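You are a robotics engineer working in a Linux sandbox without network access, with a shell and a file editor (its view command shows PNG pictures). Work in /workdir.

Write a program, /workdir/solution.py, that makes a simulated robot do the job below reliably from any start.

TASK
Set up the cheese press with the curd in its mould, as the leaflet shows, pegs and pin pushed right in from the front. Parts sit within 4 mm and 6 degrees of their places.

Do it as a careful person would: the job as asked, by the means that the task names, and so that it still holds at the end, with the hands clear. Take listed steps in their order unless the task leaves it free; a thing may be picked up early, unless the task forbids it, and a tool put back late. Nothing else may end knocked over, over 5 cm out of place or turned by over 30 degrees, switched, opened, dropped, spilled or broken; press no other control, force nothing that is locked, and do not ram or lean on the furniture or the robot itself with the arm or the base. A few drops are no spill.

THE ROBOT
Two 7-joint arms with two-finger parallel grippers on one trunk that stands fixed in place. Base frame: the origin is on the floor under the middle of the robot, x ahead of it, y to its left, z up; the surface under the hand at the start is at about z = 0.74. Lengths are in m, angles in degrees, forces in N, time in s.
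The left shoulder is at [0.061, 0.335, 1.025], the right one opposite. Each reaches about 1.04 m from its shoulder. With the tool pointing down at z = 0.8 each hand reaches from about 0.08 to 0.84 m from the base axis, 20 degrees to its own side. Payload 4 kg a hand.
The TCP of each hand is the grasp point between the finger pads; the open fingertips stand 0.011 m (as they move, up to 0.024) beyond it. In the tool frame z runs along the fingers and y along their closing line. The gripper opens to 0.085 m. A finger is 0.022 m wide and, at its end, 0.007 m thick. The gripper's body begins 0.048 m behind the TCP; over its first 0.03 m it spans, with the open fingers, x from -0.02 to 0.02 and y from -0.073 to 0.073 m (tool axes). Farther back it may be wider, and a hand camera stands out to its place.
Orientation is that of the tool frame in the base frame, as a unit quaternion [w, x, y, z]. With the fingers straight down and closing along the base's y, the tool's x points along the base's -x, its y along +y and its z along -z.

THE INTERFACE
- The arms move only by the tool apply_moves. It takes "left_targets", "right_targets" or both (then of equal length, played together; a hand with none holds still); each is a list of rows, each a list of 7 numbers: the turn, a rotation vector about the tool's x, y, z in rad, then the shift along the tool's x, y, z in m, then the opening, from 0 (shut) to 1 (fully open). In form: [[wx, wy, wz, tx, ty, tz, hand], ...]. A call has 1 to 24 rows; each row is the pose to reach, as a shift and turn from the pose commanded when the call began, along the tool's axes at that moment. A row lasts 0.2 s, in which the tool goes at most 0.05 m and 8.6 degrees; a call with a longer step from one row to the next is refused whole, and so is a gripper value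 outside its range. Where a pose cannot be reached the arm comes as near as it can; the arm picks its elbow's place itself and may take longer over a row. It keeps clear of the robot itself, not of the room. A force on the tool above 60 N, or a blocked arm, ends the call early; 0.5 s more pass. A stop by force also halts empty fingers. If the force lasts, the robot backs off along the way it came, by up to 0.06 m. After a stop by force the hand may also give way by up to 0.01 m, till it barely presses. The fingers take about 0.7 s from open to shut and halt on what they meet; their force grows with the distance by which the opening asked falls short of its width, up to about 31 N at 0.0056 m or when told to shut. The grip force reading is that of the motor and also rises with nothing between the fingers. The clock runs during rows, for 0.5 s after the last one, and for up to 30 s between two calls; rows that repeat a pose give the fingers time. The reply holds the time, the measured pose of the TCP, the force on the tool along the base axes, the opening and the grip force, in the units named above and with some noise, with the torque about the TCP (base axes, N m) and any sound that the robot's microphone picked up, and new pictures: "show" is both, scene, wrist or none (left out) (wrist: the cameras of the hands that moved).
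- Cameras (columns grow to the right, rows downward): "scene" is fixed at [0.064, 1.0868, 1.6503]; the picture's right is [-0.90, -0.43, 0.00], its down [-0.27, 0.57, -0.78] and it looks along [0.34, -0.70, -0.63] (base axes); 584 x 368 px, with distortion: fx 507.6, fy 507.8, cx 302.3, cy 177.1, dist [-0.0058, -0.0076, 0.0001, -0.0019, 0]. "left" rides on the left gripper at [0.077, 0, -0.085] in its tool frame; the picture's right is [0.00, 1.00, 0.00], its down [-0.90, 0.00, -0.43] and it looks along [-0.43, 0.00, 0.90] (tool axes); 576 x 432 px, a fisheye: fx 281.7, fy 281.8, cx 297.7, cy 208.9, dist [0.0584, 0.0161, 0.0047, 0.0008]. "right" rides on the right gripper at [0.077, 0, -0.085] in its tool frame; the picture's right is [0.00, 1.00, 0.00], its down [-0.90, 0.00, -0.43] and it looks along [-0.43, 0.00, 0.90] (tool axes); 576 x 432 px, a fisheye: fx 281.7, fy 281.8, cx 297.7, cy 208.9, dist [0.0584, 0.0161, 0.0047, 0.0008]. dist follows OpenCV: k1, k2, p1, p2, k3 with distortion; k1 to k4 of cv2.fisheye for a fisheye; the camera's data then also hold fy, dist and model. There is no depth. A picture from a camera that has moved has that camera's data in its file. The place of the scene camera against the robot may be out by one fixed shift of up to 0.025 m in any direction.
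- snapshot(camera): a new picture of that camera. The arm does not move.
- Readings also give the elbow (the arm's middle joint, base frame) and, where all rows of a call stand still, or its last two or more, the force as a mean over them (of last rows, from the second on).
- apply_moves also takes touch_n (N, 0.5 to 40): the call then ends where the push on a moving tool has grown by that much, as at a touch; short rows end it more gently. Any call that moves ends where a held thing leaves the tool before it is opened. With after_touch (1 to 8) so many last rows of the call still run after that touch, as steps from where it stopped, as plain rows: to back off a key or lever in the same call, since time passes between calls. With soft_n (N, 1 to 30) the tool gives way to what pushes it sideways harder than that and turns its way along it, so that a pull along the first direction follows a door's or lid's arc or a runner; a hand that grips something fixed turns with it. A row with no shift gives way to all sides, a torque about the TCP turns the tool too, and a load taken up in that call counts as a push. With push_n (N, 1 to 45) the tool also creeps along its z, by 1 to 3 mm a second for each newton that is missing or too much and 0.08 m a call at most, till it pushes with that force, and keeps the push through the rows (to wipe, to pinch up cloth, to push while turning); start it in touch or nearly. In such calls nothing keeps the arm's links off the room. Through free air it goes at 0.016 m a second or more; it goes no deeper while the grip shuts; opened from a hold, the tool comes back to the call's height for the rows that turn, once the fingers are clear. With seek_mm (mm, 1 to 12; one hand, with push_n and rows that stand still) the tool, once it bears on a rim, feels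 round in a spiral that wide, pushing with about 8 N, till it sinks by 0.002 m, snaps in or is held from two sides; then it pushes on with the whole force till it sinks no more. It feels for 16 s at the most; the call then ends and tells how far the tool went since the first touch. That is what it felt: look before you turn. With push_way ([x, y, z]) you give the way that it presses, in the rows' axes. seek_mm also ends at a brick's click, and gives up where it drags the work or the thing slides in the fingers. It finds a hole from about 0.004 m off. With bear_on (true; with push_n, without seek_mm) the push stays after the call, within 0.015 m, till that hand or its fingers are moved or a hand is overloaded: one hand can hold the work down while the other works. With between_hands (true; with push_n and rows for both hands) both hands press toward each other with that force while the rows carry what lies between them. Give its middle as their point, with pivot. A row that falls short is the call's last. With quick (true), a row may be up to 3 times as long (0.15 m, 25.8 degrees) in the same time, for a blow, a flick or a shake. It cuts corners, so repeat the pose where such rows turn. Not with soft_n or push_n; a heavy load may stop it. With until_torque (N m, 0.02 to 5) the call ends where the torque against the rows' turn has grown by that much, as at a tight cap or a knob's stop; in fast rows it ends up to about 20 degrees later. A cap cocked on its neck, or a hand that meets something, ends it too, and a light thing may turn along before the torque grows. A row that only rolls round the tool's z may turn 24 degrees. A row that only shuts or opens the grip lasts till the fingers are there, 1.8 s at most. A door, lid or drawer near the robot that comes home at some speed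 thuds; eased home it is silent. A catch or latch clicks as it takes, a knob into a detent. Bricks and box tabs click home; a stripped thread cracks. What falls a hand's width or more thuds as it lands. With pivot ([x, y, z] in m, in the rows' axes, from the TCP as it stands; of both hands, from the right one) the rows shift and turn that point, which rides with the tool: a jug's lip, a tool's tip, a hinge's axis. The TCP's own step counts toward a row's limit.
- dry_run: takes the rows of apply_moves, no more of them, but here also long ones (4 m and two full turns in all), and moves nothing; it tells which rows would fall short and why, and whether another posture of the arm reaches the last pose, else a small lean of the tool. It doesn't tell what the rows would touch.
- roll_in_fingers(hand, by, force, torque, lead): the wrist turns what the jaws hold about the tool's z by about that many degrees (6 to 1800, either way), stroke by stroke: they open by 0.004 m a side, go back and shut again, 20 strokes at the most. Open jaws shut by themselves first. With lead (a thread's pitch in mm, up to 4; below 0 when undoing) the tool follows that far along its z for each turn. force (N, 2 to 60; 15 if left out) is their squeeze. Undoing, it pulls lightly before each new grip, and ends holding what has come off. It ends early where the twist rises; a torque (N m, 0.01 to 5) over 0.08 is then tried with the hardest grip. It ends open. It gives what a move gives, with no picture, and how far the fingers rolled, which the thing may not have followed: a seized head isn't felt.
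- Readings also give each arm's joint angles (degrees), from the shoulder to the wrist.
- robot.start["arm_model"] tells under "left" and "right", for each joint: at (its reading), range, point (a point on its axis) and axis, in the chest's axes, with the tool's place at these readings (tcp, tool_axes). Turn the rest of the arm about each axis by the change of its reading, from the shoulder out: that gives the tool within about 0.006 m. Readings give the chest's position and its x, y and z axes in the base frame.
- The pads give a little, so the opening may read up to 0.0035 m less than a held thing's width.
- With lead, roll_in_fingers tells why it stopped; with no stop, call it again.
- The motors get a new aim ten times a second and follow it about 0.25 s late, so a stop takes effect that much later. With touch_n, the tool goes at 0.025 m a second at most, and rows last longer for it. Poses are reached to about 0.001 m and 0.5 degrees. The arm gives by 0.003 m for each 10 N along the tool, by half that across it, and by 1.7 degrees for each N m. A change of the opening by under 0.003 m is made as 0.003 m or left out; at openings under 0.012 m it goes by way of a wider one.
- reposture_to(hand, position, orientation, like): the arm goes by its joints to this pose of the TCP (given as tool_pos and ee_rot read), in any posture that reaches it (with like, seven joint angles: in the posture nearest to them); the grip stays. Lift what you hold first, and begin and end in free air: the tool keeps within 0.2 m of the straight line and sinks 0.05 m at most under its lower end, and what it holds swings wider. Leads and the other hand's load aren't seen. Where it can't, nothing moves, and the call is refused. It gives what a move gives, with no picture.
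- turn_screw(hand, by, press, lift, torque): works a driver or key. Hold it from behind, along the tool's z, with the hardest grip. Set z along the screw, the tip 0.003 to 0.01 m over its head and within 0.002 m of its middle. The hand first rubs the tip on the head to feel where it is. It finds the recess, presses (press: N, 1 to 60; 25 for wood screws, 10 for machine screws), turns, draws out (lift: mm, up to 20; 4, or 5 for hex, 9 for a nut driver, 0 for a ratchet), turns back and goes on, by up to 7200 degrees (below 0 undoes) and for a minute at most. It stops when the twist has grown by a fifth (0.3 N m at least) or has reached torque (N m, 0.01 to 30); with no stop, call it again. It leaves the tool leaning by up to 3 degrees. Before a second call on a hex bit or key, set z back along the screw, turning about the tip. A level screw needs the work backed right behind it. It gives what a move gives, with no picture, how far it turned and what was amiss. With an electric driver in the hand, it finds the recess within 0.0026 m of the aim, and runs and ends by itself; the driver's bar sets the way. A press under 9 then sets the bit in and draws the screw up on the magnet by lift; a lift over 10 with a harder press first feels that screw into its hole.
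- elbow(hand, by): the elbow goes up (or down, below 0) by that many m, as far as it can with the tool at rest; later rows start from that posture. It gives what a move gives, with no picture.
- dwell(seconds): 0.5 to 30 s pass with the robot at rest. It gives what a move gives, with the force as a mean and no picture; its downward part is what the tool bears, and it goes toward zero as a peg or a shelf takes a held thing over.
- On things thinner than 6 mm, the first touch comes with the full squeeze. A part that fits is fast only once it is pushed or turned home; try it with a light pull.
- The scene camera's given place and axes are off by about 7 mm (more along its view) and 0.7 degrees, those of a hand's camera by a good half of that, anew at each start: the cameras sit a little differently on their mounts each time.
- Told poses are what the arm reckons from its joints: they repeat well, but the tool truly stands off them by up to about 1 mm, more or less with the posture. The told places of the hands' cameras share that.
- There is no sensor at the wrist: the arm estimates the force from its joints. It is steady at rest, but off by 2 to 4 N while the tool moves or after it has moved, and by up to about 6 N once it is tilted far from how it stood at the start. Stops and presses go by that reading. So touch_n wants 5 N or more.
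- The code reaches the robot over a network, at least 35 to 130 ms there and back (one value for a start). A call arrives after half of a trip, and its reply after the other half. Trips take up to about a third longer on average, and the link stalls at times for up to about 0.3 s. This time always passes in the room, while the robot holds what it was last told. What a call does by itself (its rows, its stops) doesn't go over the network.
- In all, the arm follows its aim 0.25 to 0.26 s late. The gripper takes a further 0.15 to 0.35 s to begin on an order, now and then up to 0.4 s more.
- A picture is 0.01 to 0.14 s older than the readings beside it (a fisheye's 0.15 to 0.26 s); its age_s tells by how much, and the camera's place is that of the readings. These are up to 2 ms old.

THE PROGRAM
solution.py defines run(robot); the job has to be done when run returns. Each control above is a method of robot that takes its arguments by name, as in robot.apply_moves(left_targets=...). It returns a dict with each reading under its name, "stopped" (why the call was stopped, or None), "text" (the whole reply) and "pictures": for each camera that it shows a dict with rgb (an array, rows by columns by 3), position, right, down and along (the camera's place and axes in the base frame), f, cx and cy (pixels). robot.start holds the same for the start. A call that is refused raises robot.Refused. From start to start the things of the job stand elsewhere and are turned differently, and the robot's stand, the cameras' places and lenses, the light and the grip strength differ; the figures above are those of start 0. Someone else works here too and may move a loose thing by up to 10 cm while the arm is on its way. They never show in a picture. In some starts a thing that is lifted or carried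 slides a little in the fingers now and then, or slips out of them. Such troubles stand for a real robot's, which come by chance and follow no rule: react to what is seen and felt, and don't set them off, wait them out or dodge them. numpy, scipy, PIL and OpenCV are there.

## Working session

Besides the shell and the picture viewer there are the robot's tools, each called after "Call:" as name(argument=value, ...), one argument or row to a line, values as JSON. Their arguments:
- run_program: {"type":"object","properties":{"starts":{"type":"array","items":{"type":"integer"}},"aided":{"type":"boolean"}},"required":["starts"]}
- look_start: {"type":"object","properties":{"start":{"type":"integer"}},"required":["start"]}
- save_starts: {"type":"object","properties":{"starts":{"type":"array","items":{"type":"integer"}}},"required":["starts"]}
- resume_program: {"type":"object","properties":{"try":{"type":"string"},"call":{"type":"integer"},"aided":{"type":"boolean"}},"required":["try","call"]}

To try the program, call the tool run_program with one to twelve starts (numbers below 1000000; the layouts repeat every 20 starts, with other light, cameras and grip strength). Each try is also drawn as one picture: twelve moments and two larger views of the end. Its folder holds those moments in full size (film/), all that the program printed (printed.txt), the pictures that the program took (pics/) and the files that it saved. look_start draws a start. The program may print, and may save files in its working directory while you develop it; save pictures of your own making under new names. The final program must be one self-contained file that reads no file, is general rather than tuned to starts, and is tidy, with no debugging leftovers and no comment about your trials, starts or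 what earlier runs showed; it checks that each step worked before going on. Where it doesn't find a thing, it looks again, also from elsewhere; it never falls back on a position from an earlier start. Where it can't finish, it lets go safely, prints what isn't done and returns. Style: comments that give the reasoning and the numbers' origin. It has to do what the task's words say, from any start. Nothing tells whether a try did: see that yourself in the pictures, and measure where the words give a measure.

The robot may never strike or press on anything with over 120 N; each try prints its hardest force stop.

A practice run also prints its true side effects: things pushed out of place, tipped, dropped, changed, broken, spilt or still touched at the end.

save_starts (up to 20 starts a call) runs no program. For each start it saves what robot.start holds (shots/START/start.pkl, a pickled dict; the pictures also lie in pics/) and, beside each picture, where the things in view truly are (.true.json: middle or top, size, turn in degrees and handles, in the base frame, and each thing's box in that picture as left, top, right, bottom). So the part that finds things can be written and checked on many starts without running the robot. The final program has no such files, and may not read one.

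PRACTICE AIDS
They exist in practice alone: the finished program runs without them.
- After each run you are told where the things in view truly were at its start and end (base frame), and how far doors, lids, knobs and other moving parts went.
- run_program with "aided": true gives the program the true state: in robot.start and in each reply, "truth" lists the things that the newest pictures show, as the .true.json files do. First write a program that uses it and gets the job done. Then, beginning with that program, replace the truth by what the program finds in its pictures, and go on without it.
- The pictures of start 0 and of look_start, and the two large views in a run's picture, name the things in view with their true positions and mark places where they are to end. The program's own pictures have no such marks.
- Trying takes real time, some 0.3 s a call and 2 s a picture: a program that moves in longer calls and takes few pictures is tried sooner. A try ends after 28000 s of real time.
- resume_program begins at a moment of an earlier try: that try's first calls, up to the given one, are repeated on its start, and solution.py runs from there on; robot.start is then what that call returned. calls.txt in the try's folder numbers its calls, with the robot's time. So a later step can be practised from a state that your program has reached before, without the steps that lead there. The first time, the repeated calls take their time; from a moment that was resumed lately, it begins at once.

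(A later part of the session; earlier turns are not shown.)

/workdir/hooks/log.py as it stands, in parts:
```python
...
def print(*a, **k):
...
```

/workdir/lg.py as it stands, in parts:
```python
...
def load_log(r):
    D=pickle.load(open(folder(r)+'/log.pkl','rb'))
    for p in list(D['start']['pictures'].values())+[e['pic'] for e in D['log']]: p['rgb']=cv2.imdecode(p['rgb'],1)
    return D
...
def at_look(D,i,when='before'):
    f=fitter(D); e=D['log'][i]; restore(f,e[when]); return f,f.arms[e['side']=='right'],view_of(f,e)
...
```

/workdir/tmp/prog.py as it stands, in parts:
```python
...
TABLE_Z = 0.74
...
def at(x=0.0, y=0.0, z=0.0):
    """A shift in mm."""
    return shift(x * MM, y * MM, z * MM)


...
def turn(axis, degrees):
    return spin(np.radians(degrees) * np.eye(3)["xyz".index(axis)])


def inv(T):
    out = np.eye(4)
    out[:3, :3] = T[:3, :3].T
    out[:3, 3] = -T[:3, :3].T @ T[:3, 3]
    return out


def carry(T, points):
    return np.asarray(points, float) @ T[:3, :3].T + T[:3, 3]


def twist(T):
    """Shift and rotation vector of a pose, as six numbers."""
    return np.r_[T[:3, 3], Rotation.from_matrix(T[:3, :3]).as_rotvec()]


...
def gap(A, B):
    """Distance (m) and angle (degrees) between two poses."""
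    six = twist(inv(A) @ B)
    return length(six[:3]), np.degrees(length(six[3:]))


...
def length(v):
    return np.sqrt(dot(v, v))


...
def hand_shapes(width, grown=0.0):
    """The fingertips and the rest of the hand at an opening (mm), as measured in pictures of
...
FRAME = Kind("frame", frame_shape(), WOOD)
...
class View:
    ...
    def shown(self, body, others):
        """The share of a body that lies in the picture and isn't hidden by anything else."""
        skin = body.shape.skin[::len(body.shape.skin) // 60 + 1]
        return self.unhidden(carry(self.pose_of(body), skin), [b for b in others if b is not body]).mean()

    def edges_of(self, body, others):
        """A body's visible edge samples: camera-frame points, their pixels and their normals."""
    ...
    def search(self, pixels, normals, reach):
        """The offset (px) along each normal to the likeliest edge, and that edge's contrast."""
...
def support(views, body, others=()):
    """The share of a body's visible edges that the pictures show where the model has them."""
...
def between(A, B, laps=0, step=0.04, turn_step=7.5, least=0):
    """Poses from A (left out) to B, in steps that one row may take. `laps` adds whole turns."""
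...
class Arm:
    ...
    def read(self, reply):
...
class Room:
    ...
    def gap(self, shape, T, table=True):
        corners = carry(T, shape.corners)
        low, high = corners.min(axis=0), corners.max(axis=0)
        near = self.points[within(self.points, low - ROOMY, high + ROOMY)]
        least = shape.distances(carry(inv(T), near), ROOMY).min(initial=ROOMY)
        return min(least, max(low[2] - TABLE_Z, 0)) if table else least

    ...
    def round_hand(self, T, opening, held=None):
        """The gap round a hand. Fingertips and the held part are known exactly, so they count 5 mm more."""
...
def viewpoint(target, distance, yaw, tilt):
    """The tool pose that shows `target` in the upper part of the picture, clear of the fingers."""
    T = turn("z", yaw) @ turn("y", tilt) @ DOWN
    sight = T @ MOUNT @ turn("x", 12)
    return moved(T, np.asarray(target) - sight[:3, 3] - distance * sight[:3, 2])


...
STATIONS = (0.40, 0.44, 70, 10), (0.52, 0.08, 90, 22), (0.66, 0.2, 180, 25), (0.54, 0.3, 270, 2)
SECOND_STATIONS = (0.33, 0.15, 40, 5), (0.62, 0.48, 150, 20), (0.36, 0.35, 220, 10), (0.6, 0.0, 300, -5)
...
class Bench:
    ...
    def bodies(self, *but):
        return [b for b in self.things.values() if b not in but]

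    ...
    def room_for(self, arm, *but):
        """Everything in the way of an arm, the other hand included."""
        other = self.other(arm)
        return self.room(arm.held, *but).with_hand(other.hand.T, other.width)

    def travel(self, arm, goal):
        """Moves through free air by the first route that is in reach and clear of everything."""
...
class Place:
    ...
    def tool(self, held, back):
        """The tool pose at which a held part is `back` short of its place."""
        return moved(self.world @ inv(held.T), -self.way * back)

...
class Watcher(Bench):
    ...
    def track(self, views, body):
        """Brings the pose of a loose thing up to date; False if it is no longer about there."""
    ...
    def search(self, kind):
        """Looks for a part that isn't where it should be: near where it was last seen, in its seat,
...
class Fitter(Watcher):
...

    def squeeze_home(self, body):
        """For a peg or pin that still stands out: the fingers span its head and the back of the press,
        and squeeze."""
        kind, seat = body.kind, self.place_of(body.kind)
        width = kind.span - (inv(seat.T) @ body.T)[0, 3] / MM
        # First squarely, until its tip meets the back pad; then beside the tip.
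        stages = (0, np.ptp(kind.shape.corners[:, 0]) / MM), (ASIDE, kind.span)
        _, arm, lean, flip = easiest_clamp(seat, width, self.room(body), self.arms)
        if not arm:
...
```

View /workdir/tmp/a.png

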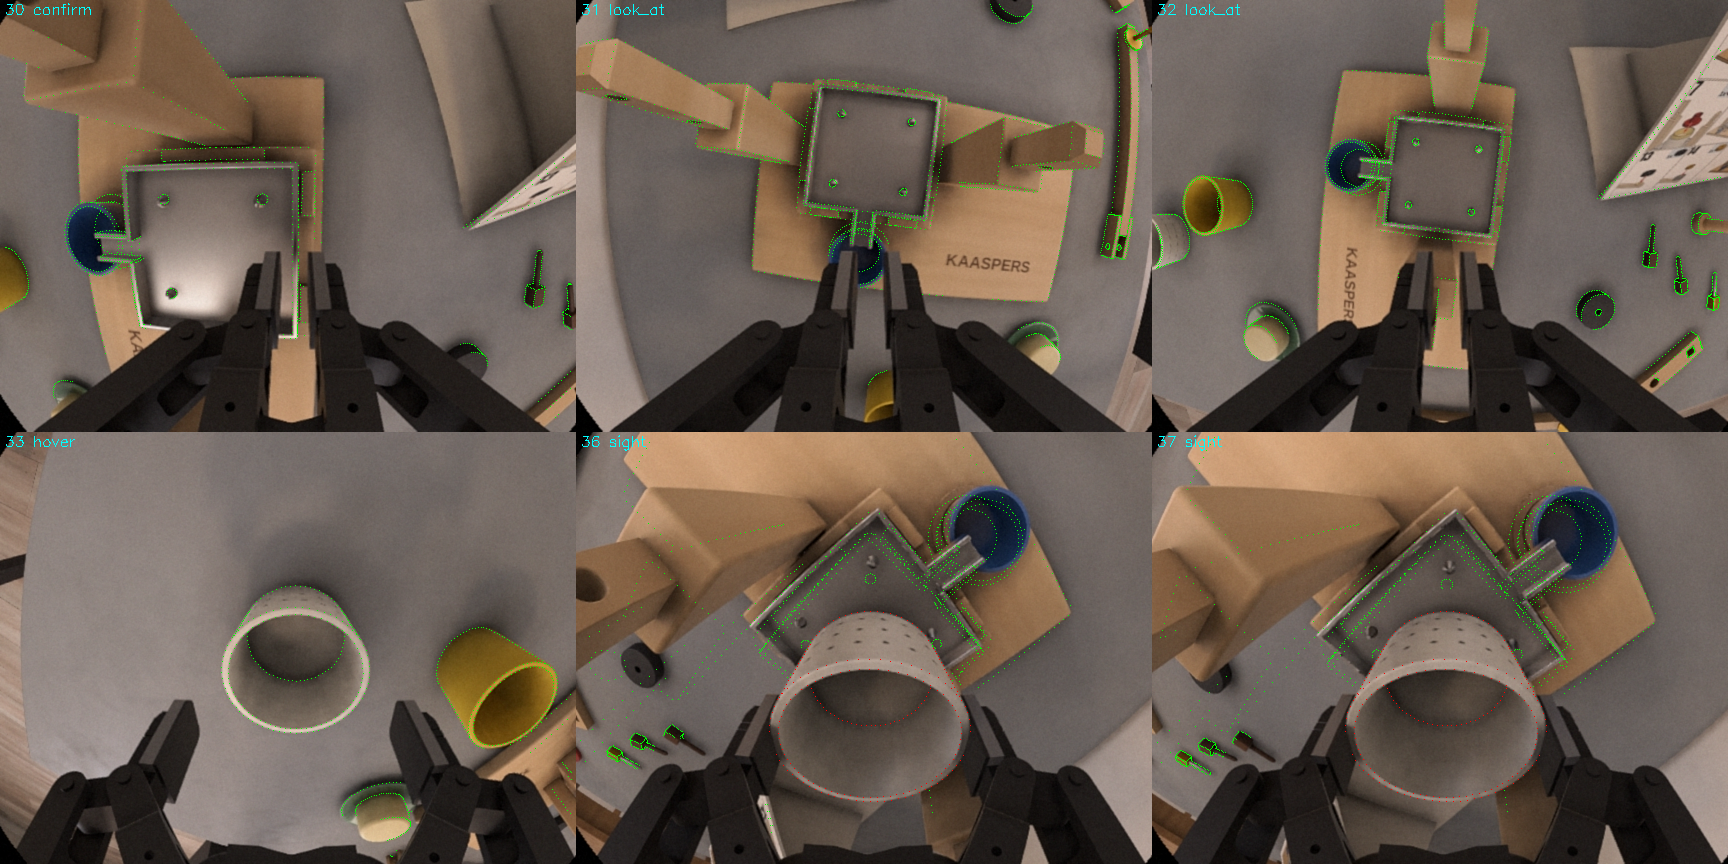

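```bash
cd /workdir; export OMP_NUM_THREADS=1 OPENBLAS_NUM_THREADS=1 PYTHONPATH=$PYTHONPATH:/workdir:/workdir/tmp; cat > tmp/t41.py <<'E'
from lg import *
np.set_printoptions(precision=1,suppress=True,linewidth=200)
D=load_log('057_start110')
f,a,v=at_look(D,32,'after')
a.read(D['log'][32]['reply']); a.width=a.opening=85
goal=at_look(D,33)[2].tool
got=[]
a.robot_agrees=lambda p:True
a.follow=lambda p,**k:got.append(p)
f.travel(a,goal)
room=f.room_for(a); P=[a.aim]+got[0]
fr=f.things[FRAME]
for A,B in zip(P,P[1:]):
    g=[room.round_hand(T,85)*1e3 for T in between(A,B,least=7)]
    print(carry(inv(fr.T),B[:3,3])*1e3,np.array(g))
print('stations')
for x,y,yaw,tilt in STATIONS+SECOND_STATIONS:
    T=viewpoint((x,y,TABLE_Z),0.43,yaw,tilt); print(x,y,yaw,tilt,T[:3,3]*1e3,[round(min(carry(T,s.corners)[:,2].min() for s in hand_shapes(w))*1e3) for w in (0,85)])
E
python3 tmp/t41.py
```

```text
[  1.8  42.6 240.1] [20. 20. 20. 20. 20. 20. 20. 20.]
[  1.8  42.6 240.1] [20. 20. 20. 20. 20. 20. 20. 20.]
[  8.2   6.  240.1] [20. 20. 20. 20. 20. 20. 20. 20.]
[ 14.5 -30.5 240.1] [20. 20. 20. 20. 20. 20. 20. 20.]
[ 20.9 -67.  240.1] [20. 20. 20. 20. 20. 20. 20. 20.]
[  27.3 -103.6  240.1] [20. 20. 20. 20. 20. 20. 20. 20.]
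[  33.6 -140.1  240.1] [20. 20. 20. 20. 20. 20. 20. 20.]
[  40.  -176.6  240. ] [20. 20. 20. 20. 20. 20. 20. 20.]
[  46.3 -213.2  240. ] [20. 20. 20. 20. 20. 20. 20. 20.]
[  52.7 -249.7  240. ] [20. 20. 20. 20. 20. 20. 20. 20.]
[  59.1 -286.2  240. ] [20. 20. 20. 20. 20. 20. 20. 20.]
[  65.4 -322.8  240. ] [20. 20. 20. 20. 20. 20. 20. 20.]
[  71.8 -359.3  240. ] [20. 20. 20. 20. 20. 20. 20. 20.]
[  71.8 -359.3  240. ] [20. 20. 20. 20. 20. 20. 20. 20.]
[  71.8 -359.3  202.5] [20. 20. 20. 20. 20. 20. 20. 20.]
[  71.8 -359.3  165. ] [20. 20. 20. 20. 20. 20. 20. 20.]
[  71.8 -359.3  127.5] [20. 20. 20. 20. 20. 20. 20. 20.]
[  71.8 -359.3   90. ] [20. 20. 20. 20. 20. 20. 20. 20.]
stations
0.4 0.44 70 10 [ 411.9  472.7 1072.1] [1047, 1060]
0.52 0.08 90 22 [ 520.   183.1 1057.6] [1031, 1043]
0.66 0.2 180 25 [ 540.4  200.  1051.8] [1025, 1037]
0.54 0.3 270 2 [ 540.   311.7 1073.7] [1049, 1063]
0.33 0.15 40 5 [ 334.4  153.7 1073.9] [1049, 1062]
0.62 0.48 150 20 [ 540.4  526.  1061. ] [1035, 1047]
0.36 0.35 220 10 [ 333.3  327.6 1072.1] [1047, 1060]
0.6 0.0 300 -5 [ 573.8   45.3 1069.8] [1045, 1058]
```

```bash
cd /workdir; cat src/c_sight.py src/d_find.py
```

```text
# ---------------------------------------------------------------- seeing

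class Body:
    """A thing with a pose: in the base frame, or on a parent (the frame, or a hand)."""

    def __init__(self, shape=None, T=np.eye(4), parent=None, kind=None):
        self.shape, self.T, self.parent, self.kind = shape, T, parent, kind

    @property
    def world(self):
        return self.parent.world @ self.T if self.parent else self.T

    def attach(self, parent):
        self.T = inv(parent.world) @ self.world if parent else self.world
        self.parent = parent

    def chain(self):
        return [self] + (self.parent.chain() if self.parent else [])


COARSE = 4                                     # px


class View:
    """One picture of a hand's fisheye camera."""

    def __init__(self, picture, arm):
        self.rgb = np.asarray(picture["rgb"])
        self.focal, self.centre = np.float32([[picture["f"], picture["fy"]], [picture["cx"], picture["cy"]]])
        self.dist = np.float32(picture["dist"])
        self.hand, self.mount = arm.hand, arm.mount
        self.fingers = [Body(shape, parent=arm.hand) for shape in hand_shapes(round(arm.width), 1.0)]
        # The camera's axes are told with one more digit than the tool's quaternion.
        axes = Rotation.from_matrix(np.c_[picture["right"], picture["down"], picture["along"]]).as_matrix()
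        self.tool = arm.hand.T.copy()
        self.tool[:3, :3] = axes @ MOUNT[:3, :3].T
        # Colour counts for more than brightness: shading moves an edge, a change of hue doesn't.
        image = self.rgb.astype(np.float32)
        grey = image.mean(axis=2, keepdims=True)
        self.image = cv2.GaussianBlur(grey + 1.5 * (image - grey), (0, 0), 0.6)

    @cached_property
    def gradients(self):
        soft = cv2.GaussianBlur(self.image, (0, 0), 1.2)
        return cv2.Sobel(soft, -1, 1, 0) / 8, cv2.Sobel(soft, -1, 0, 1) / 8

    def pose_of(self, body):
        """A body's pose in the camera frame; None stands for the base frame."""
        if body is None:
            return inv(self.tool @ self.mount.T)
        if body is self.hand:
            return inv(self.mount.T)
        return self.pose_of(body.parent) @ body.T

    def bend(self, angle):
        """OpenCV's fisheye law: the radius in the picture for an angle off the axis."""
        (k1, k2, k3, k4), square = self.dist, angle * angle
        return angle * (1 + square * (k1 + square * (k2 + square * (k3 + square * k4))))

    def project(self, points):
        x, y, z = np.moveaxis(points, -1, 0)
        r = np.sqrt(x * x + y * y) + 1e-9
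        scale = self.bend(np.arctan2(r, z)) / r
        return np.stack([x * scale * self.focal[0] + self.centre[0], y * scale * self.focal[1] + self.centre[1]], -1)

    @cached_property
    def rays(self):
        """The directions through a coarse grid of pixels, COARSE apart."""
        v, u = np.mgrid[:self.rgb.shape[0]:COARSE, :self.rgb.shape[1]:COARSE] + (COARSE - 1) / 2
        bent = (np.c_[u.ravel(), v.ravel()] - self.centre) / self.focal
        angles = np.linspace(0, 1.5, 100)
        angle = np.interp(length(bent), self.bend(angles), angles)
        return np.c_[unit(bent) * np.sin(angle)[:, None], np.cos(angle)]

    def open_rays(self, others):
        """Which of the rays meet neither the fingers nor any of `others`."""
        free = self.inside(self.project(self.rays), 0)
        for body in [*self.fingers, *others]:
            T = self.pose_of(body)
            free[free] = np.isinf(body.shape.hit(inv(T)[:3, 3], self.rays[free] @ T[:3, :3]))
        return free

    @cached_property
    def tints(self):
        """Each pixel's lightness, redness and yellowness, as logarithms against the table's grey
        (that takes out the light, the exposure and the colour cast), and the contrast round it."""
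        logs = np.log(cv2.GaussianBlur(self.rgb, (0, 0), 0.8).astype(np.float32) + 8)
        camera = inv(self.pose_of(None))
        rays = self.rays @ camera[:3, :3].T
        spots = camera[:3, 3] + rays * (TABLE_Z - camera[2, 3]) / np.minimum(rays[:, 2:], -1e-6)
        on_table = self.open_rays([]) & (abs(spots[:, 0] - 0.6) < 0.33) & (abs(spots[:, 1]) < 0.6)
        axes = np.float32([[1 / 3, 1, 0], [1 / 3, -1, 1], [1 / 3, 0, -1]])
        tints = logs @ axes
        samples = tints[::COARSE, ::COARSE].reshape(-1, 3)[on_table | (on_table.sum() < 50)]
        samples = samples[::len(samples) // 400 + 1]
        # The table is the commonest colour that is nearly neutral.
        crowd = (length((samples[:, None] - samples) / (0.15, 0.04, 0.04)) < 1).sum(axis=1)
        tints -= samples[(crowd * np.exp(-(samples[:, 1:] ** 2).sum(axis=1) / 0.2 ** 2)).argmax()]
        relief = abs(tints[..., 0] - cv2.GaussianBlur(tints[..., 0], (0, 0), 3))
        return [*cv2.split(tints), cv2.GaussianBlur(relief, (0, 0), 1.5)]

    def likeness(self, colour, where=slice(None)):
        """From 0 to 1 for each pixel: whether its tints lie in the colour's ranges."""
        margins = [np.minimum(tint[where] - low, high - tint[where]) / softness
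                   for tint, (low, high), softness in zip(self.tints, colour, (0.15, 0.04, 0.06, 0.04))]
        return np.clip(np.min(margins, axis=0) + 0.5, 0, 1)

    def inside(self, pixels, border=4):
        size = np.array(self.rgb.shape[1::-1])
        in_circle = length((pixels - self.centre) / self.focal) < 1.18
        return in_circle & within(pixels, (border, border), size - 1 - border)

    def unhidden(self, points, others, fingers=True):
        """Which of the points (camera frame) show in the picture."""
        shown = self.inside(self.project(points)) & (points[:, 2] > 0.02)
        for body in [*others, *self.fingers * fingers]:
            back = inv(self.pose_of(body))
            shown[shown] = ~body.shape.hides(back[:3, 3], carry(back, points[shown]))
        return shown

    def shown(self, body, others):
        """The share of a body that lies in the picture and isn't hidden by anything else."""
        skin = body.shape.skin[::len(body.shape.skin) // 60 + 1]
        return self.unhidden(carry(self.pose_of(body), skin), [b for b in others if b is not body]).mean()

    def edges_of(self, body, others):
        """A body's visible edge samples: camera-frame points, their pixels and their normals."""
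        T = self.pose_of(body)
        points, tangents = body.shape.outline(inv(T)[:3, 3])
        points, tangents = carry(T, points), tangents @ T[:3, :3].T
        keep = length(np.cross(unit(points), tangents)) > 0.3    # not seen end-on
        keep[keep] = self.unhidden(points[keep], [body] + [b for b in others if b is not body],
                                   fingers=body.shape is not PADS)
        points, tangents = points[keep], tangents[keep]
        pixels = self.project(points)
        along = unit(self.project(points + 1e-4 * tangents) - pixels)
        return points, pixels, np.c_[-along[:, 1], along[:, 0]]

    def search(self, pixels, normals, reach):
        """The offset (px) along each normal to the likeliest edge, and that edge's contrast."""
        steps = np.arange(-reach - 1, reach + 1.01, 0.5)
        along = np.c_[-normals[:, 1], normals[:, 0]]
        profile = 0
        for side in (-1.2, 0, 1.2):
            where = (pixels[:, None] + steps[:, None] * normals[:, None] + side * along[:, None]).astype(np.float32)
            profile = profile + cv2.remap(self.image, where, None, cv2.INTER_CUBIC, borderMode=cv2.BORDER_REPLICATE)
        slope = length(profile[:, 2:] - profile[:, :-2]) / (3 * np.sqrt(3))
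        middle, steps = slope[:, 1:-1], steps[2:-2]
        peaks = (middle > slope[:, :-2]) & (middle >= slope[:, 2:])
        score = peaks * np.sqrt(middle) * np.exp(-0.5 * (steps / (0.6 * reach)) ** 2)
        i, j = np.arange(len(pixels)), score.argmax(axis=1)
        a, b, c = slope[i, j], slope[i, j + 1], slope[i, j + 2]
        found = score[i, j] > 0
        offset = steps[j] + 0.25 * (a - c) / np.minimum(a - 2 * b + c, -1e-6)
        return np.where(found, offset, reach), b * found


def spread(x, y, z, about_x=0.0, about_y=0.0, about_z=0.0):
    """How far a pose may be off along (mm) and about (degrees) its own axes."""
    return np.diag(np.r_[np.array([x, y, z]) * MM, np.radians([about_x, about_y, about_z])])


def spread_in(axes, body_pose, doubt):
    """A spread that is given in other axes (the tool's, the table's), for use on a body."""
    R = body_pose[:3, :3].T @ axes[:3, :3]
    return np.kron(np.eye(2), R) @ doubt


def lock_on(views, body, span, others=()):
    """Tries thousands of poses within `span` of the present one and keeps the one with most edge
    under its outline. This gets `fit` past the parallel edges on which it could settle."""
    outlines = [(view, *view.edges_of(body, others)) for view in views]
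    chance, best = np.random.default_rng(0), np.zeros((1, 6))
    for share, count in ((1, 4000), (0.2, 1200), (0.05, 400)):
        moves = np.resize(best, (count, 6)) + share * chance.uniform(-1, 1, (count, 6)) @ span.T
        moves = np.vstack([best, moves])
        turns = Rotation.from_rotvec(moves[:, 3:]).as_matrix()
        scores = np.zeros(len(moves))
        for view, points, _, normals in outlines:
            if len(points):
                T, few = view.pose_of(body), slice(None, None, len(points) // 120 + 1)
                moved = (np.float32(T[:3, :3] @ turns) @ np.float32(carry(inv(T), points[few]).T)
                         + np.float32(carry(T, moves[:, :3]))[..., None])
                pixels = view.project(moved.transpose(0, 2, 1))
                across = sum(cv2.remap(g, pixels, None, cv2.INTER_LINEAR) * n[:, None]
                             for g, n in zip(view.gradients, np.float32(normals[few].T)))
                scores += np.sqrt(np.minimum(length(across), 30)).mean(axis=1) * len(points)
        best = moves[np.argsort(-scores, kind="stable")[:count // 130]]
    body.T = body.T @ untwist(best[0])


def fit(sightings, loose, others=(), reaches=(5, 4, 3, 2, 2), priors=None):
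    """Moves the `loose` bodies ({body: spread}) until the models' edges lie on the pictures' edges.

    `sightings` are (view, body) pairs; `others` may hide them. Gauss-Newton steps with a
    shrinking search range (px); a body's starting pose, or its entry in `priors`, is its prior."""
    bodies = list(loose)
    priors = {b: (priors or {}).get(b, b.T) for b in bodies}
    state = {b: np.linalg.lstsq(loose[b], twist(inv(priors[b]) @ b.T), rcond=1e-6)[0] for b in bodies}
    for reach in reaches:
        H, g = np.eye(6 * len(bodies)), -np.concatenate([state[b] for b in bodies])
        for view, body in sightings:
            points, pixels, normals = view.edges_of(body, others)
            if len(points) < 3:
                continue
            offset, contrast = view.search(pixels, normals, reach)
            pull = np.stack([((view.project(points + 1e-5 * e) - pixels) * normals).sum(axis=1) / 1e-5
                             for e in np.eye(3)], axis=1)
            J = np.zeros((len(points), len(g)))
            for k, b in enumerate(bodies):
                if b is view.mount:
                    J[:, 6 * k:6 * k + 6] = -np.c_[pull, np.cross(points, pull)] @ loose[b]
                elif b in body.chain():
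                    T = view.pose_of(b)
                    local = pull @ T[:3, :3]
                    J[:, 6 * k:6 * k + 6] = np.c_[local, np.cross(carry(inv(T), points), local)] @ loose[b]
            # Neighbouring samples share their errors, so each counts as if the picture were 1.3 px
            # in doubt and the model 0.5 mm.
            doubt = 1.3 ** 2 + (0.5 * MM * length(pull)) ** 2
            weight = np.clip(contrast / 7, 0, 1) ** 2 / (1 + (offset / (0.35 * reach)) ** 2) ** 2 / doubt
            H += J.T @ (J * weight[:, None])
            g += J.T @ (weight * offset)
        step = np.linalg.solve(H, g).reshape(-1, 6)
        for b, change in zip(bodies, step):
            state[b] = state[b] + change
            b.T = priors[b] @ untwist(loose[b] @ state[b])


def support(views, body, others=()):
    """The share of a body's visible edges that the pictures show where the model has them."""
    hits = []
    for view in views:
        _, pixels, normals = view.edges_of(body, others)
        if len(pixels):
            offset, contrast = view.search(pixels, normals, 2)
            hits.append(np.clip(contrast / 6, 0, 1) ** 2 * np.exp(-0.5 * (offset / 0.7) ** 2))
    return np.concatenate(hits).sum() / (sum(map(len, hits)) + 10) if hits else 0.0


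def refit(views, body, near, far, others):
    """Fits a body that should lie within the spread `near` of its pose, and returns its support.
    If a pose up to `far` off matches clearly better, the body has moved and gets that one."""
    sightings, start = [(view, body) for view in views], body.T
    fit(sightings, {body: near}, others, (6, 4, 3, 2, 2))
    stayed, score = body.T, support(views, body, others)
    if far is not None and score < 0.7:
        body.T = start
        lock_on(views, body, far, others)
        fit(sightings, {body: near + far / 5}, others)
        if support(views, body, others) < score + 0.1:
            body.T = stayed
    return support(views, body, others)


# ---------------------------------------------------------------- finding things on the table

TABLE_AREA = np.array([(0.14, -0.78), (1.0, 0.78)])    # corners (x, y) of the area that is searched
SURE = 0.4             # edge support: a true match has 0.5 to 0.9, a chance one stays under 0.35


def around(point, reach):
    """The area within `reach` of a point."""
    return np.array([point[:2] - reach, point[:2] + reach])


def guesses(views, kind, rest, others, area, count):
    """Likely poses of a part that lies on the table in a given way.

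    The pictures' likeness to its colour is mapped onto level planes, and the part's slices
    at these heights are matched against the maps at every turn."""
    skin = carry(rest, kind.shape.skin)
    middle = np.r_[(skin[:, :2].min(axis=0) + skin[:, :2].max(axis=0)) / 2, 0]
    skin = skin - middle
    cell = np.clip(np.ptp(skin[:, :2], axis=0).min() / 8, 2 * MM, 5 * MM)
    xs, ys = np.meshgrid(*[np.arange(low, high, cell) for low, high in area.T], indexing="ij")
    masks = [cv2.resize(view.open_rays(others).astype(np.float32).reshape(-1, view.rgb.shape[1] // COARSE),
                        view.rgb.shape[1::-1]) for view in views]
    images = [np.dstack([view.likeness(kind.colour) * mask, mask]) for view, mask in zip(views, masks)]
    levels = (skin[:, 2] + MM) // (36 * MM)
    slices = [skin[levels == level] for level in np.unique(levels)]
    maps = []
    for points in slices:
        plane = np.dstack([xs, ys, np.full(xs.shape, TABLE_Z + points[:, 2].mean())])
        total = sum(cv2.remap(image, view.project(np.float32(carry(view.pose_of(None), plane))), None,
                              cv2.INTER_LINEAR) for view, image in zip(views, images))
        maps.append(total[..., 0] / (total[..., 1] + 0.2))

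    half = int(length(skin[:, :2]).max() / cell) + 6
    bins = (np.arange(-half, half + 2) - 0.5) * cell
    peaks = []
    for yaw in [0] if kind.stands(rest) else range(*kind.yaws, 5 if half > 25 else 10):
        score = 0
        for k, (points, likeness) in enumerate(zip(slices, maps)):
            kernel = np.histogram2d(*carry(turn("z", yaw), points)[:, :2].T, bins)[0].astype(np.float32) / len(skin)
            if k == 0:                                 # round its foot, the colour has to end
                solid = cv2.dilate((kernel > 0).astype(np.float32), np.ones((3, 3)))
                ring = cv2.dilate(solid, np.ones((7, 7))) - solid
                kernel -= 0.7 * kernel.sum() * ring / ring.sum()
            score = score + cv2.filter2D(likeness, -1, kernel, borderType=cv2.BORDER_CONSTANT)
        tops = np.flatnonzero((score == cv2.dilate(score, np.ones((7, 7)))) & (score > 0.04))
        peaks += [(score.flat[i], xs.flat[i], ys.flat[i], yaw) for i in tops[np.argsort(-score.flat[tops])[:count]]]
    kept = []
    for score, x, y, yaw in sorted(peaks, reverse=True):
        if all(np.hypot(x - a, y - b) > 5 * cell or abs((yaw - c + 180) % 360 - 180) > 25 for _, a, b, c in kept):
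            kept.append((score, x, y, yaw))
            if len(kept) == count:
                break
    return [shift(x, y, TABLE_Z) @ turn("z", yaw) @ shift(*-middle) @ rest
            for score, x, y, yaw in kept if score > 0.4 * kept[0][0]]


def paint(views, body, others, colour=None):
    """The share of a body's visible surface that has its own colour, or the one given."""
    skin, values = body.shape.skin[::len(body.shape.skin) // 200 + 1], [np.zeros(3)]
    for view in views:
        points = carry(view.pose_of(body), skin)
        u, v = view.project(points[view.unhidden(points, [body, *others])]).round().astype(int).T
        values.append(view.likeness(colour or body.kind.colour, (v, u)))
    return np.concatenate(values).mean()


def clashes(body, others):
    """Whether a good part of a body lies inside another one, as when one peg is found twice."""
    skin = carry(body.world, body.shape.skin)
    return any((b.shape.distances(carry(inv(b.world), skin), 2 * MM) < MM).mean() > 0.4 for b in others)


def on_table(body, slide, turning, lift=0.0):
    """The spread of a thing that rests on the table (mm, degrees, mm)."""
    turning = 0 if body.kind.stands(body.world) else turning
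    return spread_in(np.eye(4), body.world, spread(slide, slide, lift, 0, 0, turning))


def seeing(views, body, others):
    """The nearest few pictures that show a fair part of a body."""
    views = [v for v in views if v.shown(body, others) > 0.3]
    return sorted(views, key=lambda v: length(carry(v.pose_of(body), body.shape.middle)))[:5]


def find(views, kind, others, area=TABLE_AREA, rests=None, leaning=False):
    """The part as a body lying on the table, or None if nothing in the pictures matches it well.
    With `leaning` it may also be propped up on something; that takes a clearly better match."""
    best, best_score, size = None, 0, kind.shape.radius / MM
    sway, lift = min(25, 1200 / size), 3 if kind is CURD else 0.5      # the curd may lie on the saucer
    for rest in rests or kind.rests[:1]:
        for T, propped in itertools.product(guesses(views, kind, rest, others, area, 3 if kind.round else 6),
                                            range(1 + leaning)):
            body = Body(kind.shape, moved(T, UP * 12 * MM * propped), None, kind)
            span, doubt = on_table(body, 7 + size / 12, sway), on_table(body, 3, 3, lift)
            if propped:
                span, doubt = spread(size / 4, 8, 15, sway, sway, 0 if kind.round else 8), spread(*[5] * 6)
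            seen = seeing(views, body, others)
            lock_on(seen, body, span, others)
            fit([(v, body) for v in seen], {body: doubt}, others, (6, 5, 4) * propped + (4, 3, 2, 2))
            edges, colour = support(seen, body, others) - 0.12 * propped, paint(seen, body, others)
            if kind is LEVER and rests:                # only its spike tells which way up it lies
                colour = min(colour, paint(seen, Body(SPIKE, parent=body), [body, *others], BRASS))
            if edges > SURE and colour > 0.25 and edges * colour ** 0.3 > best_score and not clashes(body, others):
                best, best_score = body, edges * colour ** 0.3
    return best
```

```bash
cd /workdir; export OMP_NUM_THREADS=1 OPENBLAS_NUM_THREADS=1 PYTHONPATH=$PYTHONPATH:/workdir:/workdir/tmp; ls runs | tail -40 | tr '\n' ' '; cat > tmp/t42.py <<'E'
from lg import *
import collections
np.set_printoptions(precision=2,suppress=True,linewidth=200)
for r in sorted(glob.glob('/workdir/runs/057*')):
    D=load_log(r); S=collections.defaultdict(list); low=[]
    for i,e in enumerate(D['log']):
        who=e['who'].split('<')[0]
        if who not in('sight','confirm','push_in','squeeze_home') or 'after' not in e: continue
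        f,a,v=at_look(D,i,'after'); fr=f.things[FRAME]
        if length(carry(inv(fr.T),v.tool[:3,3])[:2])>0.2: continue
        s=support([v],fr,f.bodies(fr)); n=len(v.edges_of(fr,f.bodies(fr))[0]); S[e['step']].append(s)
        if s<0.33: low.append(f"{i}{e['step'][:4]}:{s:.2f}/{n}/{v.shown(fr,f.bodies()):.2f}")
    print(r[-8:],' '.join(f"{k[:4]}{np.median(x):.2f}/{min(x):.2f}" for k,x in S.items())); print('   ',' '.join(low))
E
python3 tmp/t42.py
```

```text
049_start68 049_start78 049_start79 050_start82 050_start83 050_start87 050_start89 050_start92 050_start93 050_start95 050_start96 051_start82 051_start87 051_start92 051_start93 051_start95 051_start96 052_start82 053_start87 054_start92 055_start93 056_start95 057_start101 057_start103 057_start104 057_start106 057_start109 057_start110 057_start111 057_start114 058_start120 058_start122 058_start125 058_start127 058_start128 058_start130 058_start132 058_start133 058_start136 058_start137 start101 whey0.65/0.60 drip0.59/0.55 moul0.62/0.59 line0.67/0.62 curd0.64/0.62 foll0.64/0.63 guid0.64/0.59 left0.67/0.65 righ0.73/0.70 plun0.70/0.66 leve0.68/0.65 pivo0.73/0.60 larg0.62/0.61 smal0.60/0.58
    
start103 whey0.71/0.69 drip0.59/0.58 moul0.62/0.61 line0.68/0.61 curd0.63/0.59 foll0.66/0.62 guid0.70/0.68 left0.70/0.69 righ0.74/0.71 plun0.46/0.42 leve0.72/0.71 pivo0.69/0.63 larg0.64/0.61 smal0.66/0.63
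    
start104 whey0.64/0.62 drip0.53/0.47 moul0.47/0.45 line0.50/0.47 curd0.48/0.45 foll0.62/0.60 guid0.59/0.54 left0.58/0.57 righ0.63/0.60 plun0.78/0.75 leve0.67/0.64 pivo0.56/0.53 larg0.61/0.59 smal0.61/0.59
    
start106 whey0.64/0.61 drip0.58/0.50 moul0.62/0.60 line0.67/0.64 curd0.61/0.57 foll0.62/0.58 guid0.61/0.59 left0.68/0.67 righ0.71/0.69 plun0.72/0.71 leve0.64/0.63 pivo0.64/0.59 larg0.60/0.54 smal0.65/0.62
    
start109 whey0.67/0.64 drip0.59/0.54 moul0.59/0.58
    
start110 whey0.59/0.55 drip0.59/0.54 moul0.23/0.10 line0.66/0.65 curd0.65/0.61 foll0.63/0.63 guid0.72/0.62 left0.63/0.61 righ0.67/0.64 plun0.72/0.70 leve0.65/0.60 pivo0.64/0.64
    36moul:0.22/443/0.47 37moul:0.23/406/0.43 38moul:0.23/377/0.45 39moul:0.19/409/0.43 40moul:0.24/370/0.45 41moul:0.23/401/0.43 42moul:0.20/393/0.45 43moul:0.21/401/0.42 44moul:0.24/369/0.43 45moul:0.21/382/0.42 46moul:0.23/353/0.47 48moul:0.10/187/0.38 49moul:0.21/101/0.23 50moul:0.16/306/0.50 54moul:0.21/411/0.47 55moul:0.24/352/0.45 56moul:0.24/311/0.45 57moul:0.24/341/0.45 58moul:0.26/306/0.45 59moul:0.24/349/0.45 60moul:0.24/358/0.45 61moul:0.24/334/0.47
start111 whey0.65/0.64 drip0.61/0.57 moul0.59/0.51 line0.64/0.59 curd0.64/0.63 foll0.60/0.59 guid0.69/0.59 left0.65/0.62 righ0.68/0.67 plun0.77/0.75 leve0.68/0.64 pivo0.63/0.57 larg0.68/0.59 smal0.71/0.67
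    
start114 whey0.63/0.61 drip0.59/0.53 moul0.62/0.61 line0.66/0.61 curd0.69/0.66 foll0.59/0.58 guid0.67/0.60 left0.71/0.70 righ0.72/0.70 plun0.74/0.72 leve0.66/0.65 pivo0.68/0.64 larg0.69/0.66 smal0.61/0.57
    
```

```bash
cd /workdir; export OMP_NUM_THREADS=1 OPENBLAS_NUM_THREADS=1 PYTHONPATH=$PYTHONPATH:/workdir:/workdir/tmp; cat > tmp/t43.py <<'E'
from lg import *
import time
np.set_printoptions(precision=1,suppress=True,linewidth=200)
D=load_log('057_start110')
for i in (36,37,54):
    f,a,v=at_look(D,i); fr=f.things[FRAME]; T0=fr.T; t=time.time()
    ok=f.track([v],fr); print(i,ok,twist(inv(T0)@fr.T)*[1e3,1e3,1e3,57.3,57.3,57.3],round(support([v],fr,f.bodies(fr)),2),round(time.time()-t,1))
rng=np.random.default_rng(1)
for r in ('057_start104','057_start114'):
    D=load_log(r); seen=set()
    for i,e in enumerate(D['log']):
        if e['who'].split('<')[0]!='sight' or e['step'] in seen: continue
        f,a,v=at_look(D,i,'after'); fr=f.things[FRAME]
        if length(carry(inv(fr.T),v.tool[:3,3])[:2])>0.2: continue
        seen.add(e['step']); T0=fr.T; out=[]
        for d,ang in ((14,4),(40,8),(90,15)):
            q=rng.uniform(0,6.28); fr.T=T0@at(d*np.cos(q),d*np.sin(q))@turn('z',ang*rng.choice([-1,1]))
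            s0=support([v],fr,f.bodies(fr)); ok=f.track([v],fr); g=gap(T0,fr.T); out.append(f"{s0:.2f} {ok} {g[0]*1e3:.1f}/{g[1]:.1f}")
        print(r[-3:],i,e['step'],' | '.join(out),flush=True)
E
python3 tmp/t43.py
```

```text
36 False [0. 0. 0. 0. 0. 0.] 0.19 1.0
37 False [0. 0. 0. 0. 0. 0.] 0.22 0.9
54 False [0. 0. 0. 0. 0. 0.] 0.17 1.0
104 11 whey cup 0.04 True 0.0/0.0 | 0.04 False 40.0/8.0 | 0.11 False 90.0/15.0
104 26 drip pan 0.09 False 14.0/4.0 | 0.03 False 40.0/8.0 | 0.12 False 90.0/15.0
104 70 mould 0.14 False 14.0/4.0 | 0.10 False 40.0/8.0 | 0.06 False 90.0/15.0
104 85 liner 0.18 False 14.0/4.0 | 0.10 False 40.0/8.0 | 0.06 False 90.0/15.0
104 92 curd 0.12 True 2.0/0.7 | 0.15 True 0.6/0.2 | 0.12 True 0.7/0.2
104 100 follower 0.13 False 14.0/4.0 | 0.11 False 40.0/8.0 | 0.11 True 0.2/0.2
104 115 guide bar 0.16 False 14.0/4.0 | 0.06 False 40.0/8.0 | 0.11 False 90.0/15.0
104 136 left peg 0.16 True 0.2/0.1 | 0.13 False 40.0/8.0 | 0.15 False 90.0/15.0
104 152 right peg 0.11 False 14.0/4.0 | 0.07 True 0.5/0.1 | 0.06 False 90.0/15.0
104 185 plunger 0.11 True 0.1/0.1 | 0.10 True 0.1/0.0 | 0.08 False 90.0/15.0
104 196 lever 0.19 True 4.2/0.1 | 0.10 False 40.0/8.0 | 0.12 False 90.0/15.0
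104 211 pivot pin 0.14 False 14.0/4.0 | 0.07 False 40.0/8.0 | 0.07 False 90.0/15.0
104 233 large weight 0.17 True 1.9/1.1 | 0.12 False 40.0/8.0 | 0.04 False 90.0/15.0
104 240 small weight 0.09 True 2.5/0.0 | 0.12 False 40.0/8.0 | 0.07 False 90.0/15.0
114 19 whey cup 0.07 True 0.1/0.0 | 0.04 True 0.1/0.0 | 0.03 False 90.0/15.0
114 41 drip pan 0.13 False 14.0/4.0 | 0.11 False 40.0/8.0 | 0.16 False 90.0/15.0
114 50 mould 0.17 True 1.2/0.3 | 0.14 False 40.0/8.0 | 0.12 False 90.0/15.0
114 57 liner 0.17 True 1.4/0.0 | 0.15 False 40.0/8.0 | 0.13 False 90.0/15.0
114 72 curd 0.21 False 14.0/4.0 | 0.15 False 40.0/8.0 | 0.20 True 0.1/0.0
114 79 follower 0.15 True 2.2/0.8 | 0.11 True 0.2/0.0 | 0.08 True 0.2/0.1
114 100 guide bar 0.16 True 0.5/0.3 | 0.03 False 40.0/8.0 | 0.07 False 90.0/15.0
114 109 left peg 0.22 True 1.6/2.7 | 0.21 False 40.0/8.0 | 0.13 False 90.0/15.0
114 118 right peg 0.16 True 2.8/0.9 | 0.15 False 40.0/8.0 | 0.13 False 90.0/15.0
114 151 plunger 0.09 True 0.6/0.3 | 0.10 False 40.0/8.0 | 0.12 False 90.0/15.0
114 158 lever 0.24 True 4.2/0.1 | 0.09 False 40.0/8.0 | 0.11 False 90.0/15.0
114 173 pivot pin 0.23 True 3.0/0.6 | 0.12 True 1.0/0.2 | 0.15 True 1.2/0.3
114 184 large weight 0.14 True 0.6/0.2 | 0.03 True 32.3/0.2 | 0.09 True 0.3/0.1
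114 206 small weight 0.13 True 0.9/0.5 | 0.05 False 40.0/8.0 | 0.10 False 90.0/15.0
```

```bash
cd /workdir; cat > tmp/t44.py <<'E'
import glob,re,numpy as np
out=[]
for p in sorted(glob.glob('/workdir/runs/0[45]*/trace.txt')):
    for l in open(p):
        if '<travel' in l.split(' [')[0]:
            m=re.search(r"F \[(.*?)\]",l); F=np.array([float(x) for x in m.group(1).split(',')]); out.append((np.linalg.norm(F),p[14:-10],l[:170].strip()))
out.sort(reverse=True); print(len(out))
for o in out[:25]: print(round(o[0],1),*o[1:])
E
python3 tmp/t44.py
```

```text
4819
32.0 057_start110 110 t=227 l _afollow<_dropping<travel<look_at 22 [67.  70.8 24.3]  pos [593.9 128.6 950.8] F [16.1, -0.5, 27.7] w 11.5 g 0.1
13.2 051_start93 490 t=893 r _afollow<_dropping<travel<bring 5 [-2.1  7.7  4. ]  pos [645.8 170.8 882.8] F [0.7, 12.3, 4.7] w 3.2 g 31.4
12.1 051_start93 493 t=898 r _afollow<_dropping<travel<bring 5 [1.5 0.8 0.2]  pos [647.2 170.2 883.7] F [0.0, 11.5, 3.6] w 3.7 g 31.0
11.1 051_start93 496 t=902 r _afollow<_dropping<travel<bring 5 [-0.9 -0.4  0.5]  pos [647.7 169.9 883.8] F [0.8, 10.4, 3.8] w 3.7 g 31.8
10.9 057_start110 881 t=1796 l _afollow<_dropping<travel<bring 9 [ 56.7  -0.  217.7]  pos [ 362.1 -214.   812.3] F [-2.4, -0.3, 10.6] w 6.0 g 20.7
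10.6 051_start93 487 t=889 r _afollow<_dropping<travel<bring 7 [-42.2 -36.4 114.7]  pos [646.2 177.1 888.4] F [1.6, 9.5, 4.4] w 3.2 g 31.1
10.0 051_start93 486 t=887 r _afollow<_dropping<travel<bring 22 [-135.3 -446.2  -79.2]  pos [ 606.8  130.  1003. ] F [-4.6, 3.7, 8.1] w 0.0 g 28.4
5.1 045_start56 343 t=606 r _afollow<travel<bring<put 22 [24.4  2.5 27. ]  pos [ 609.6 -303.8  825.8] F [-0.6, 4.5, 2.3] w 15.9 g 14.7
5.0 045_start56 589 t=1038 r _afollow<travel<hover<take 15 [270.3 -62.  307.2]  pos [ 630.1 -457.1  812.6] F [1.2, 0.8, 4.8] w 49.7 g 0.0
4.8 045_start56 233 t=434 r _afollow<travel<press_held_down<__enter__ 18 [-143.7 -224.7  293.3]  pos [660.1  13.3 816.8] F [-1.1, 3.6, 3.0] w 0.0 g 14.6
4.8 057_start111 100 t=207 l _afollow<_dropping<travel<look_at 22 [ 36.3   9.7 -25. ]  pos [536.  150.4 966.4] F [3.3, 2.8, 2.1] w 12.1 g 0.0
4.8 057_start111 715 t=1384 r _afollow<_dropping<travel<bring 20 [ -88.4 -273.3 -244.8]  pos [ 531.3  -31.2 1053.4] F [-4.0, -1.8, -1.9] w 47.3 g 32.1
4.8 049_start78 133 t=262 l _afollow<travel<hover<take 13 [121.7  12.7 306.1]  pos [482.7 507.2 813.2] F [-2.4, 4.0, 1.0] w 69.2 g 0.0
4.8 050_start92 204 t=374 l _afollow<_dropping<travel<hover 16 [16.2 -5.3 72.1]  pos [619.7 397.2 848.2] F [1.5, -0.4, 4.5] w 82.4 g 0.0
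4.7 045_start56 344 t=608 r _afollow<travel<bring<put 6 [-4.9  2.2  4.9]  pos [ 609.5 -304.3  818.8] F [0.1, 4.3, 1.9] w 15.9 g 15.2
4.6 057_start103 222 t=437 r _afollow<_dropping<travel<bring 4 [-60.9  -0.5  86.4]  pos [620.3 149.3 921.9] F [-3.5, 2.5, 1.7] w 26.9 g 17.1
4.6 049_start78 32 t=88 l _afollow<travel<park<take 17 [ 208.8 -181.3  -39.7]  pos [ 359.3  519.5 1120.4] F [-0.6, 3.7, 2.7] w 85.1 g 0.1
4.5 045_start56 333 t=587 r _afollow<travel<hover<take 21 [ 252.5 -214.7  257.3]  pos [ 612.6 -305.4  861.8] F [-0.6, 4.5, 0.1] w 32.1 g 0.0
4.5 049_start78 168 t=321 l _afollow<travel<bring<put 22 [-113.9 -314.2 -173.4]  pos [459.2  52.5 999.1] F [-0.1, 3.2, 3.2] w 26.9 g 39.0
4.5 045_start55 541 t=992 r _afollow<travel<bring<put 1 [0. 0. 0.]  pos [ 472.1 -135.2 1051.8] F [0.4, -1.3, -4.3] w 34.1 g 27.5
4.5 057_start103 512 t=1023 r _afollow<_dropping<travel<bring 22 [-177.6  -79.  -387.4]  pos [ 582.6  -35.8 1065.8] F [-4.3, -0.2, 1.3] w 29.6 g 20.2
4.5 043_start29 195 t=376 l _afollow<travel<look_at<confirm 22 [ -0.2  -9.3 -30.9]  pos [ 470.6  110.  1051.4] F [-2.6, -1.6, -3.3] w 43.7 g 0.0
4.5 049_start78 319 t=574 l _afollow<travel<hover<take 5 [-71.6  -2.1  71.6]  pos [ 577.8 -299.4  862.7] F [1.0, -1.2, 4.2] w 31.9 g 0.1
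4.5 045_start56 12 t=30 r _afollow<travel<look_round<survey 21 [-17.6  19.8  -0.5]  pos [ 540.3 -199.6 1052. ] F [0.8, 0.1, 4.4] w 85.3 g 0.0
4.5 057_start114 503 t=973 l _afollow<_dropping<travel<bring 3 [0. 0. 0.]  pos [ 548.6 -201.1 1018.5] F [3.8, 1.7, -1.6] w 7.6 g 0.2
```

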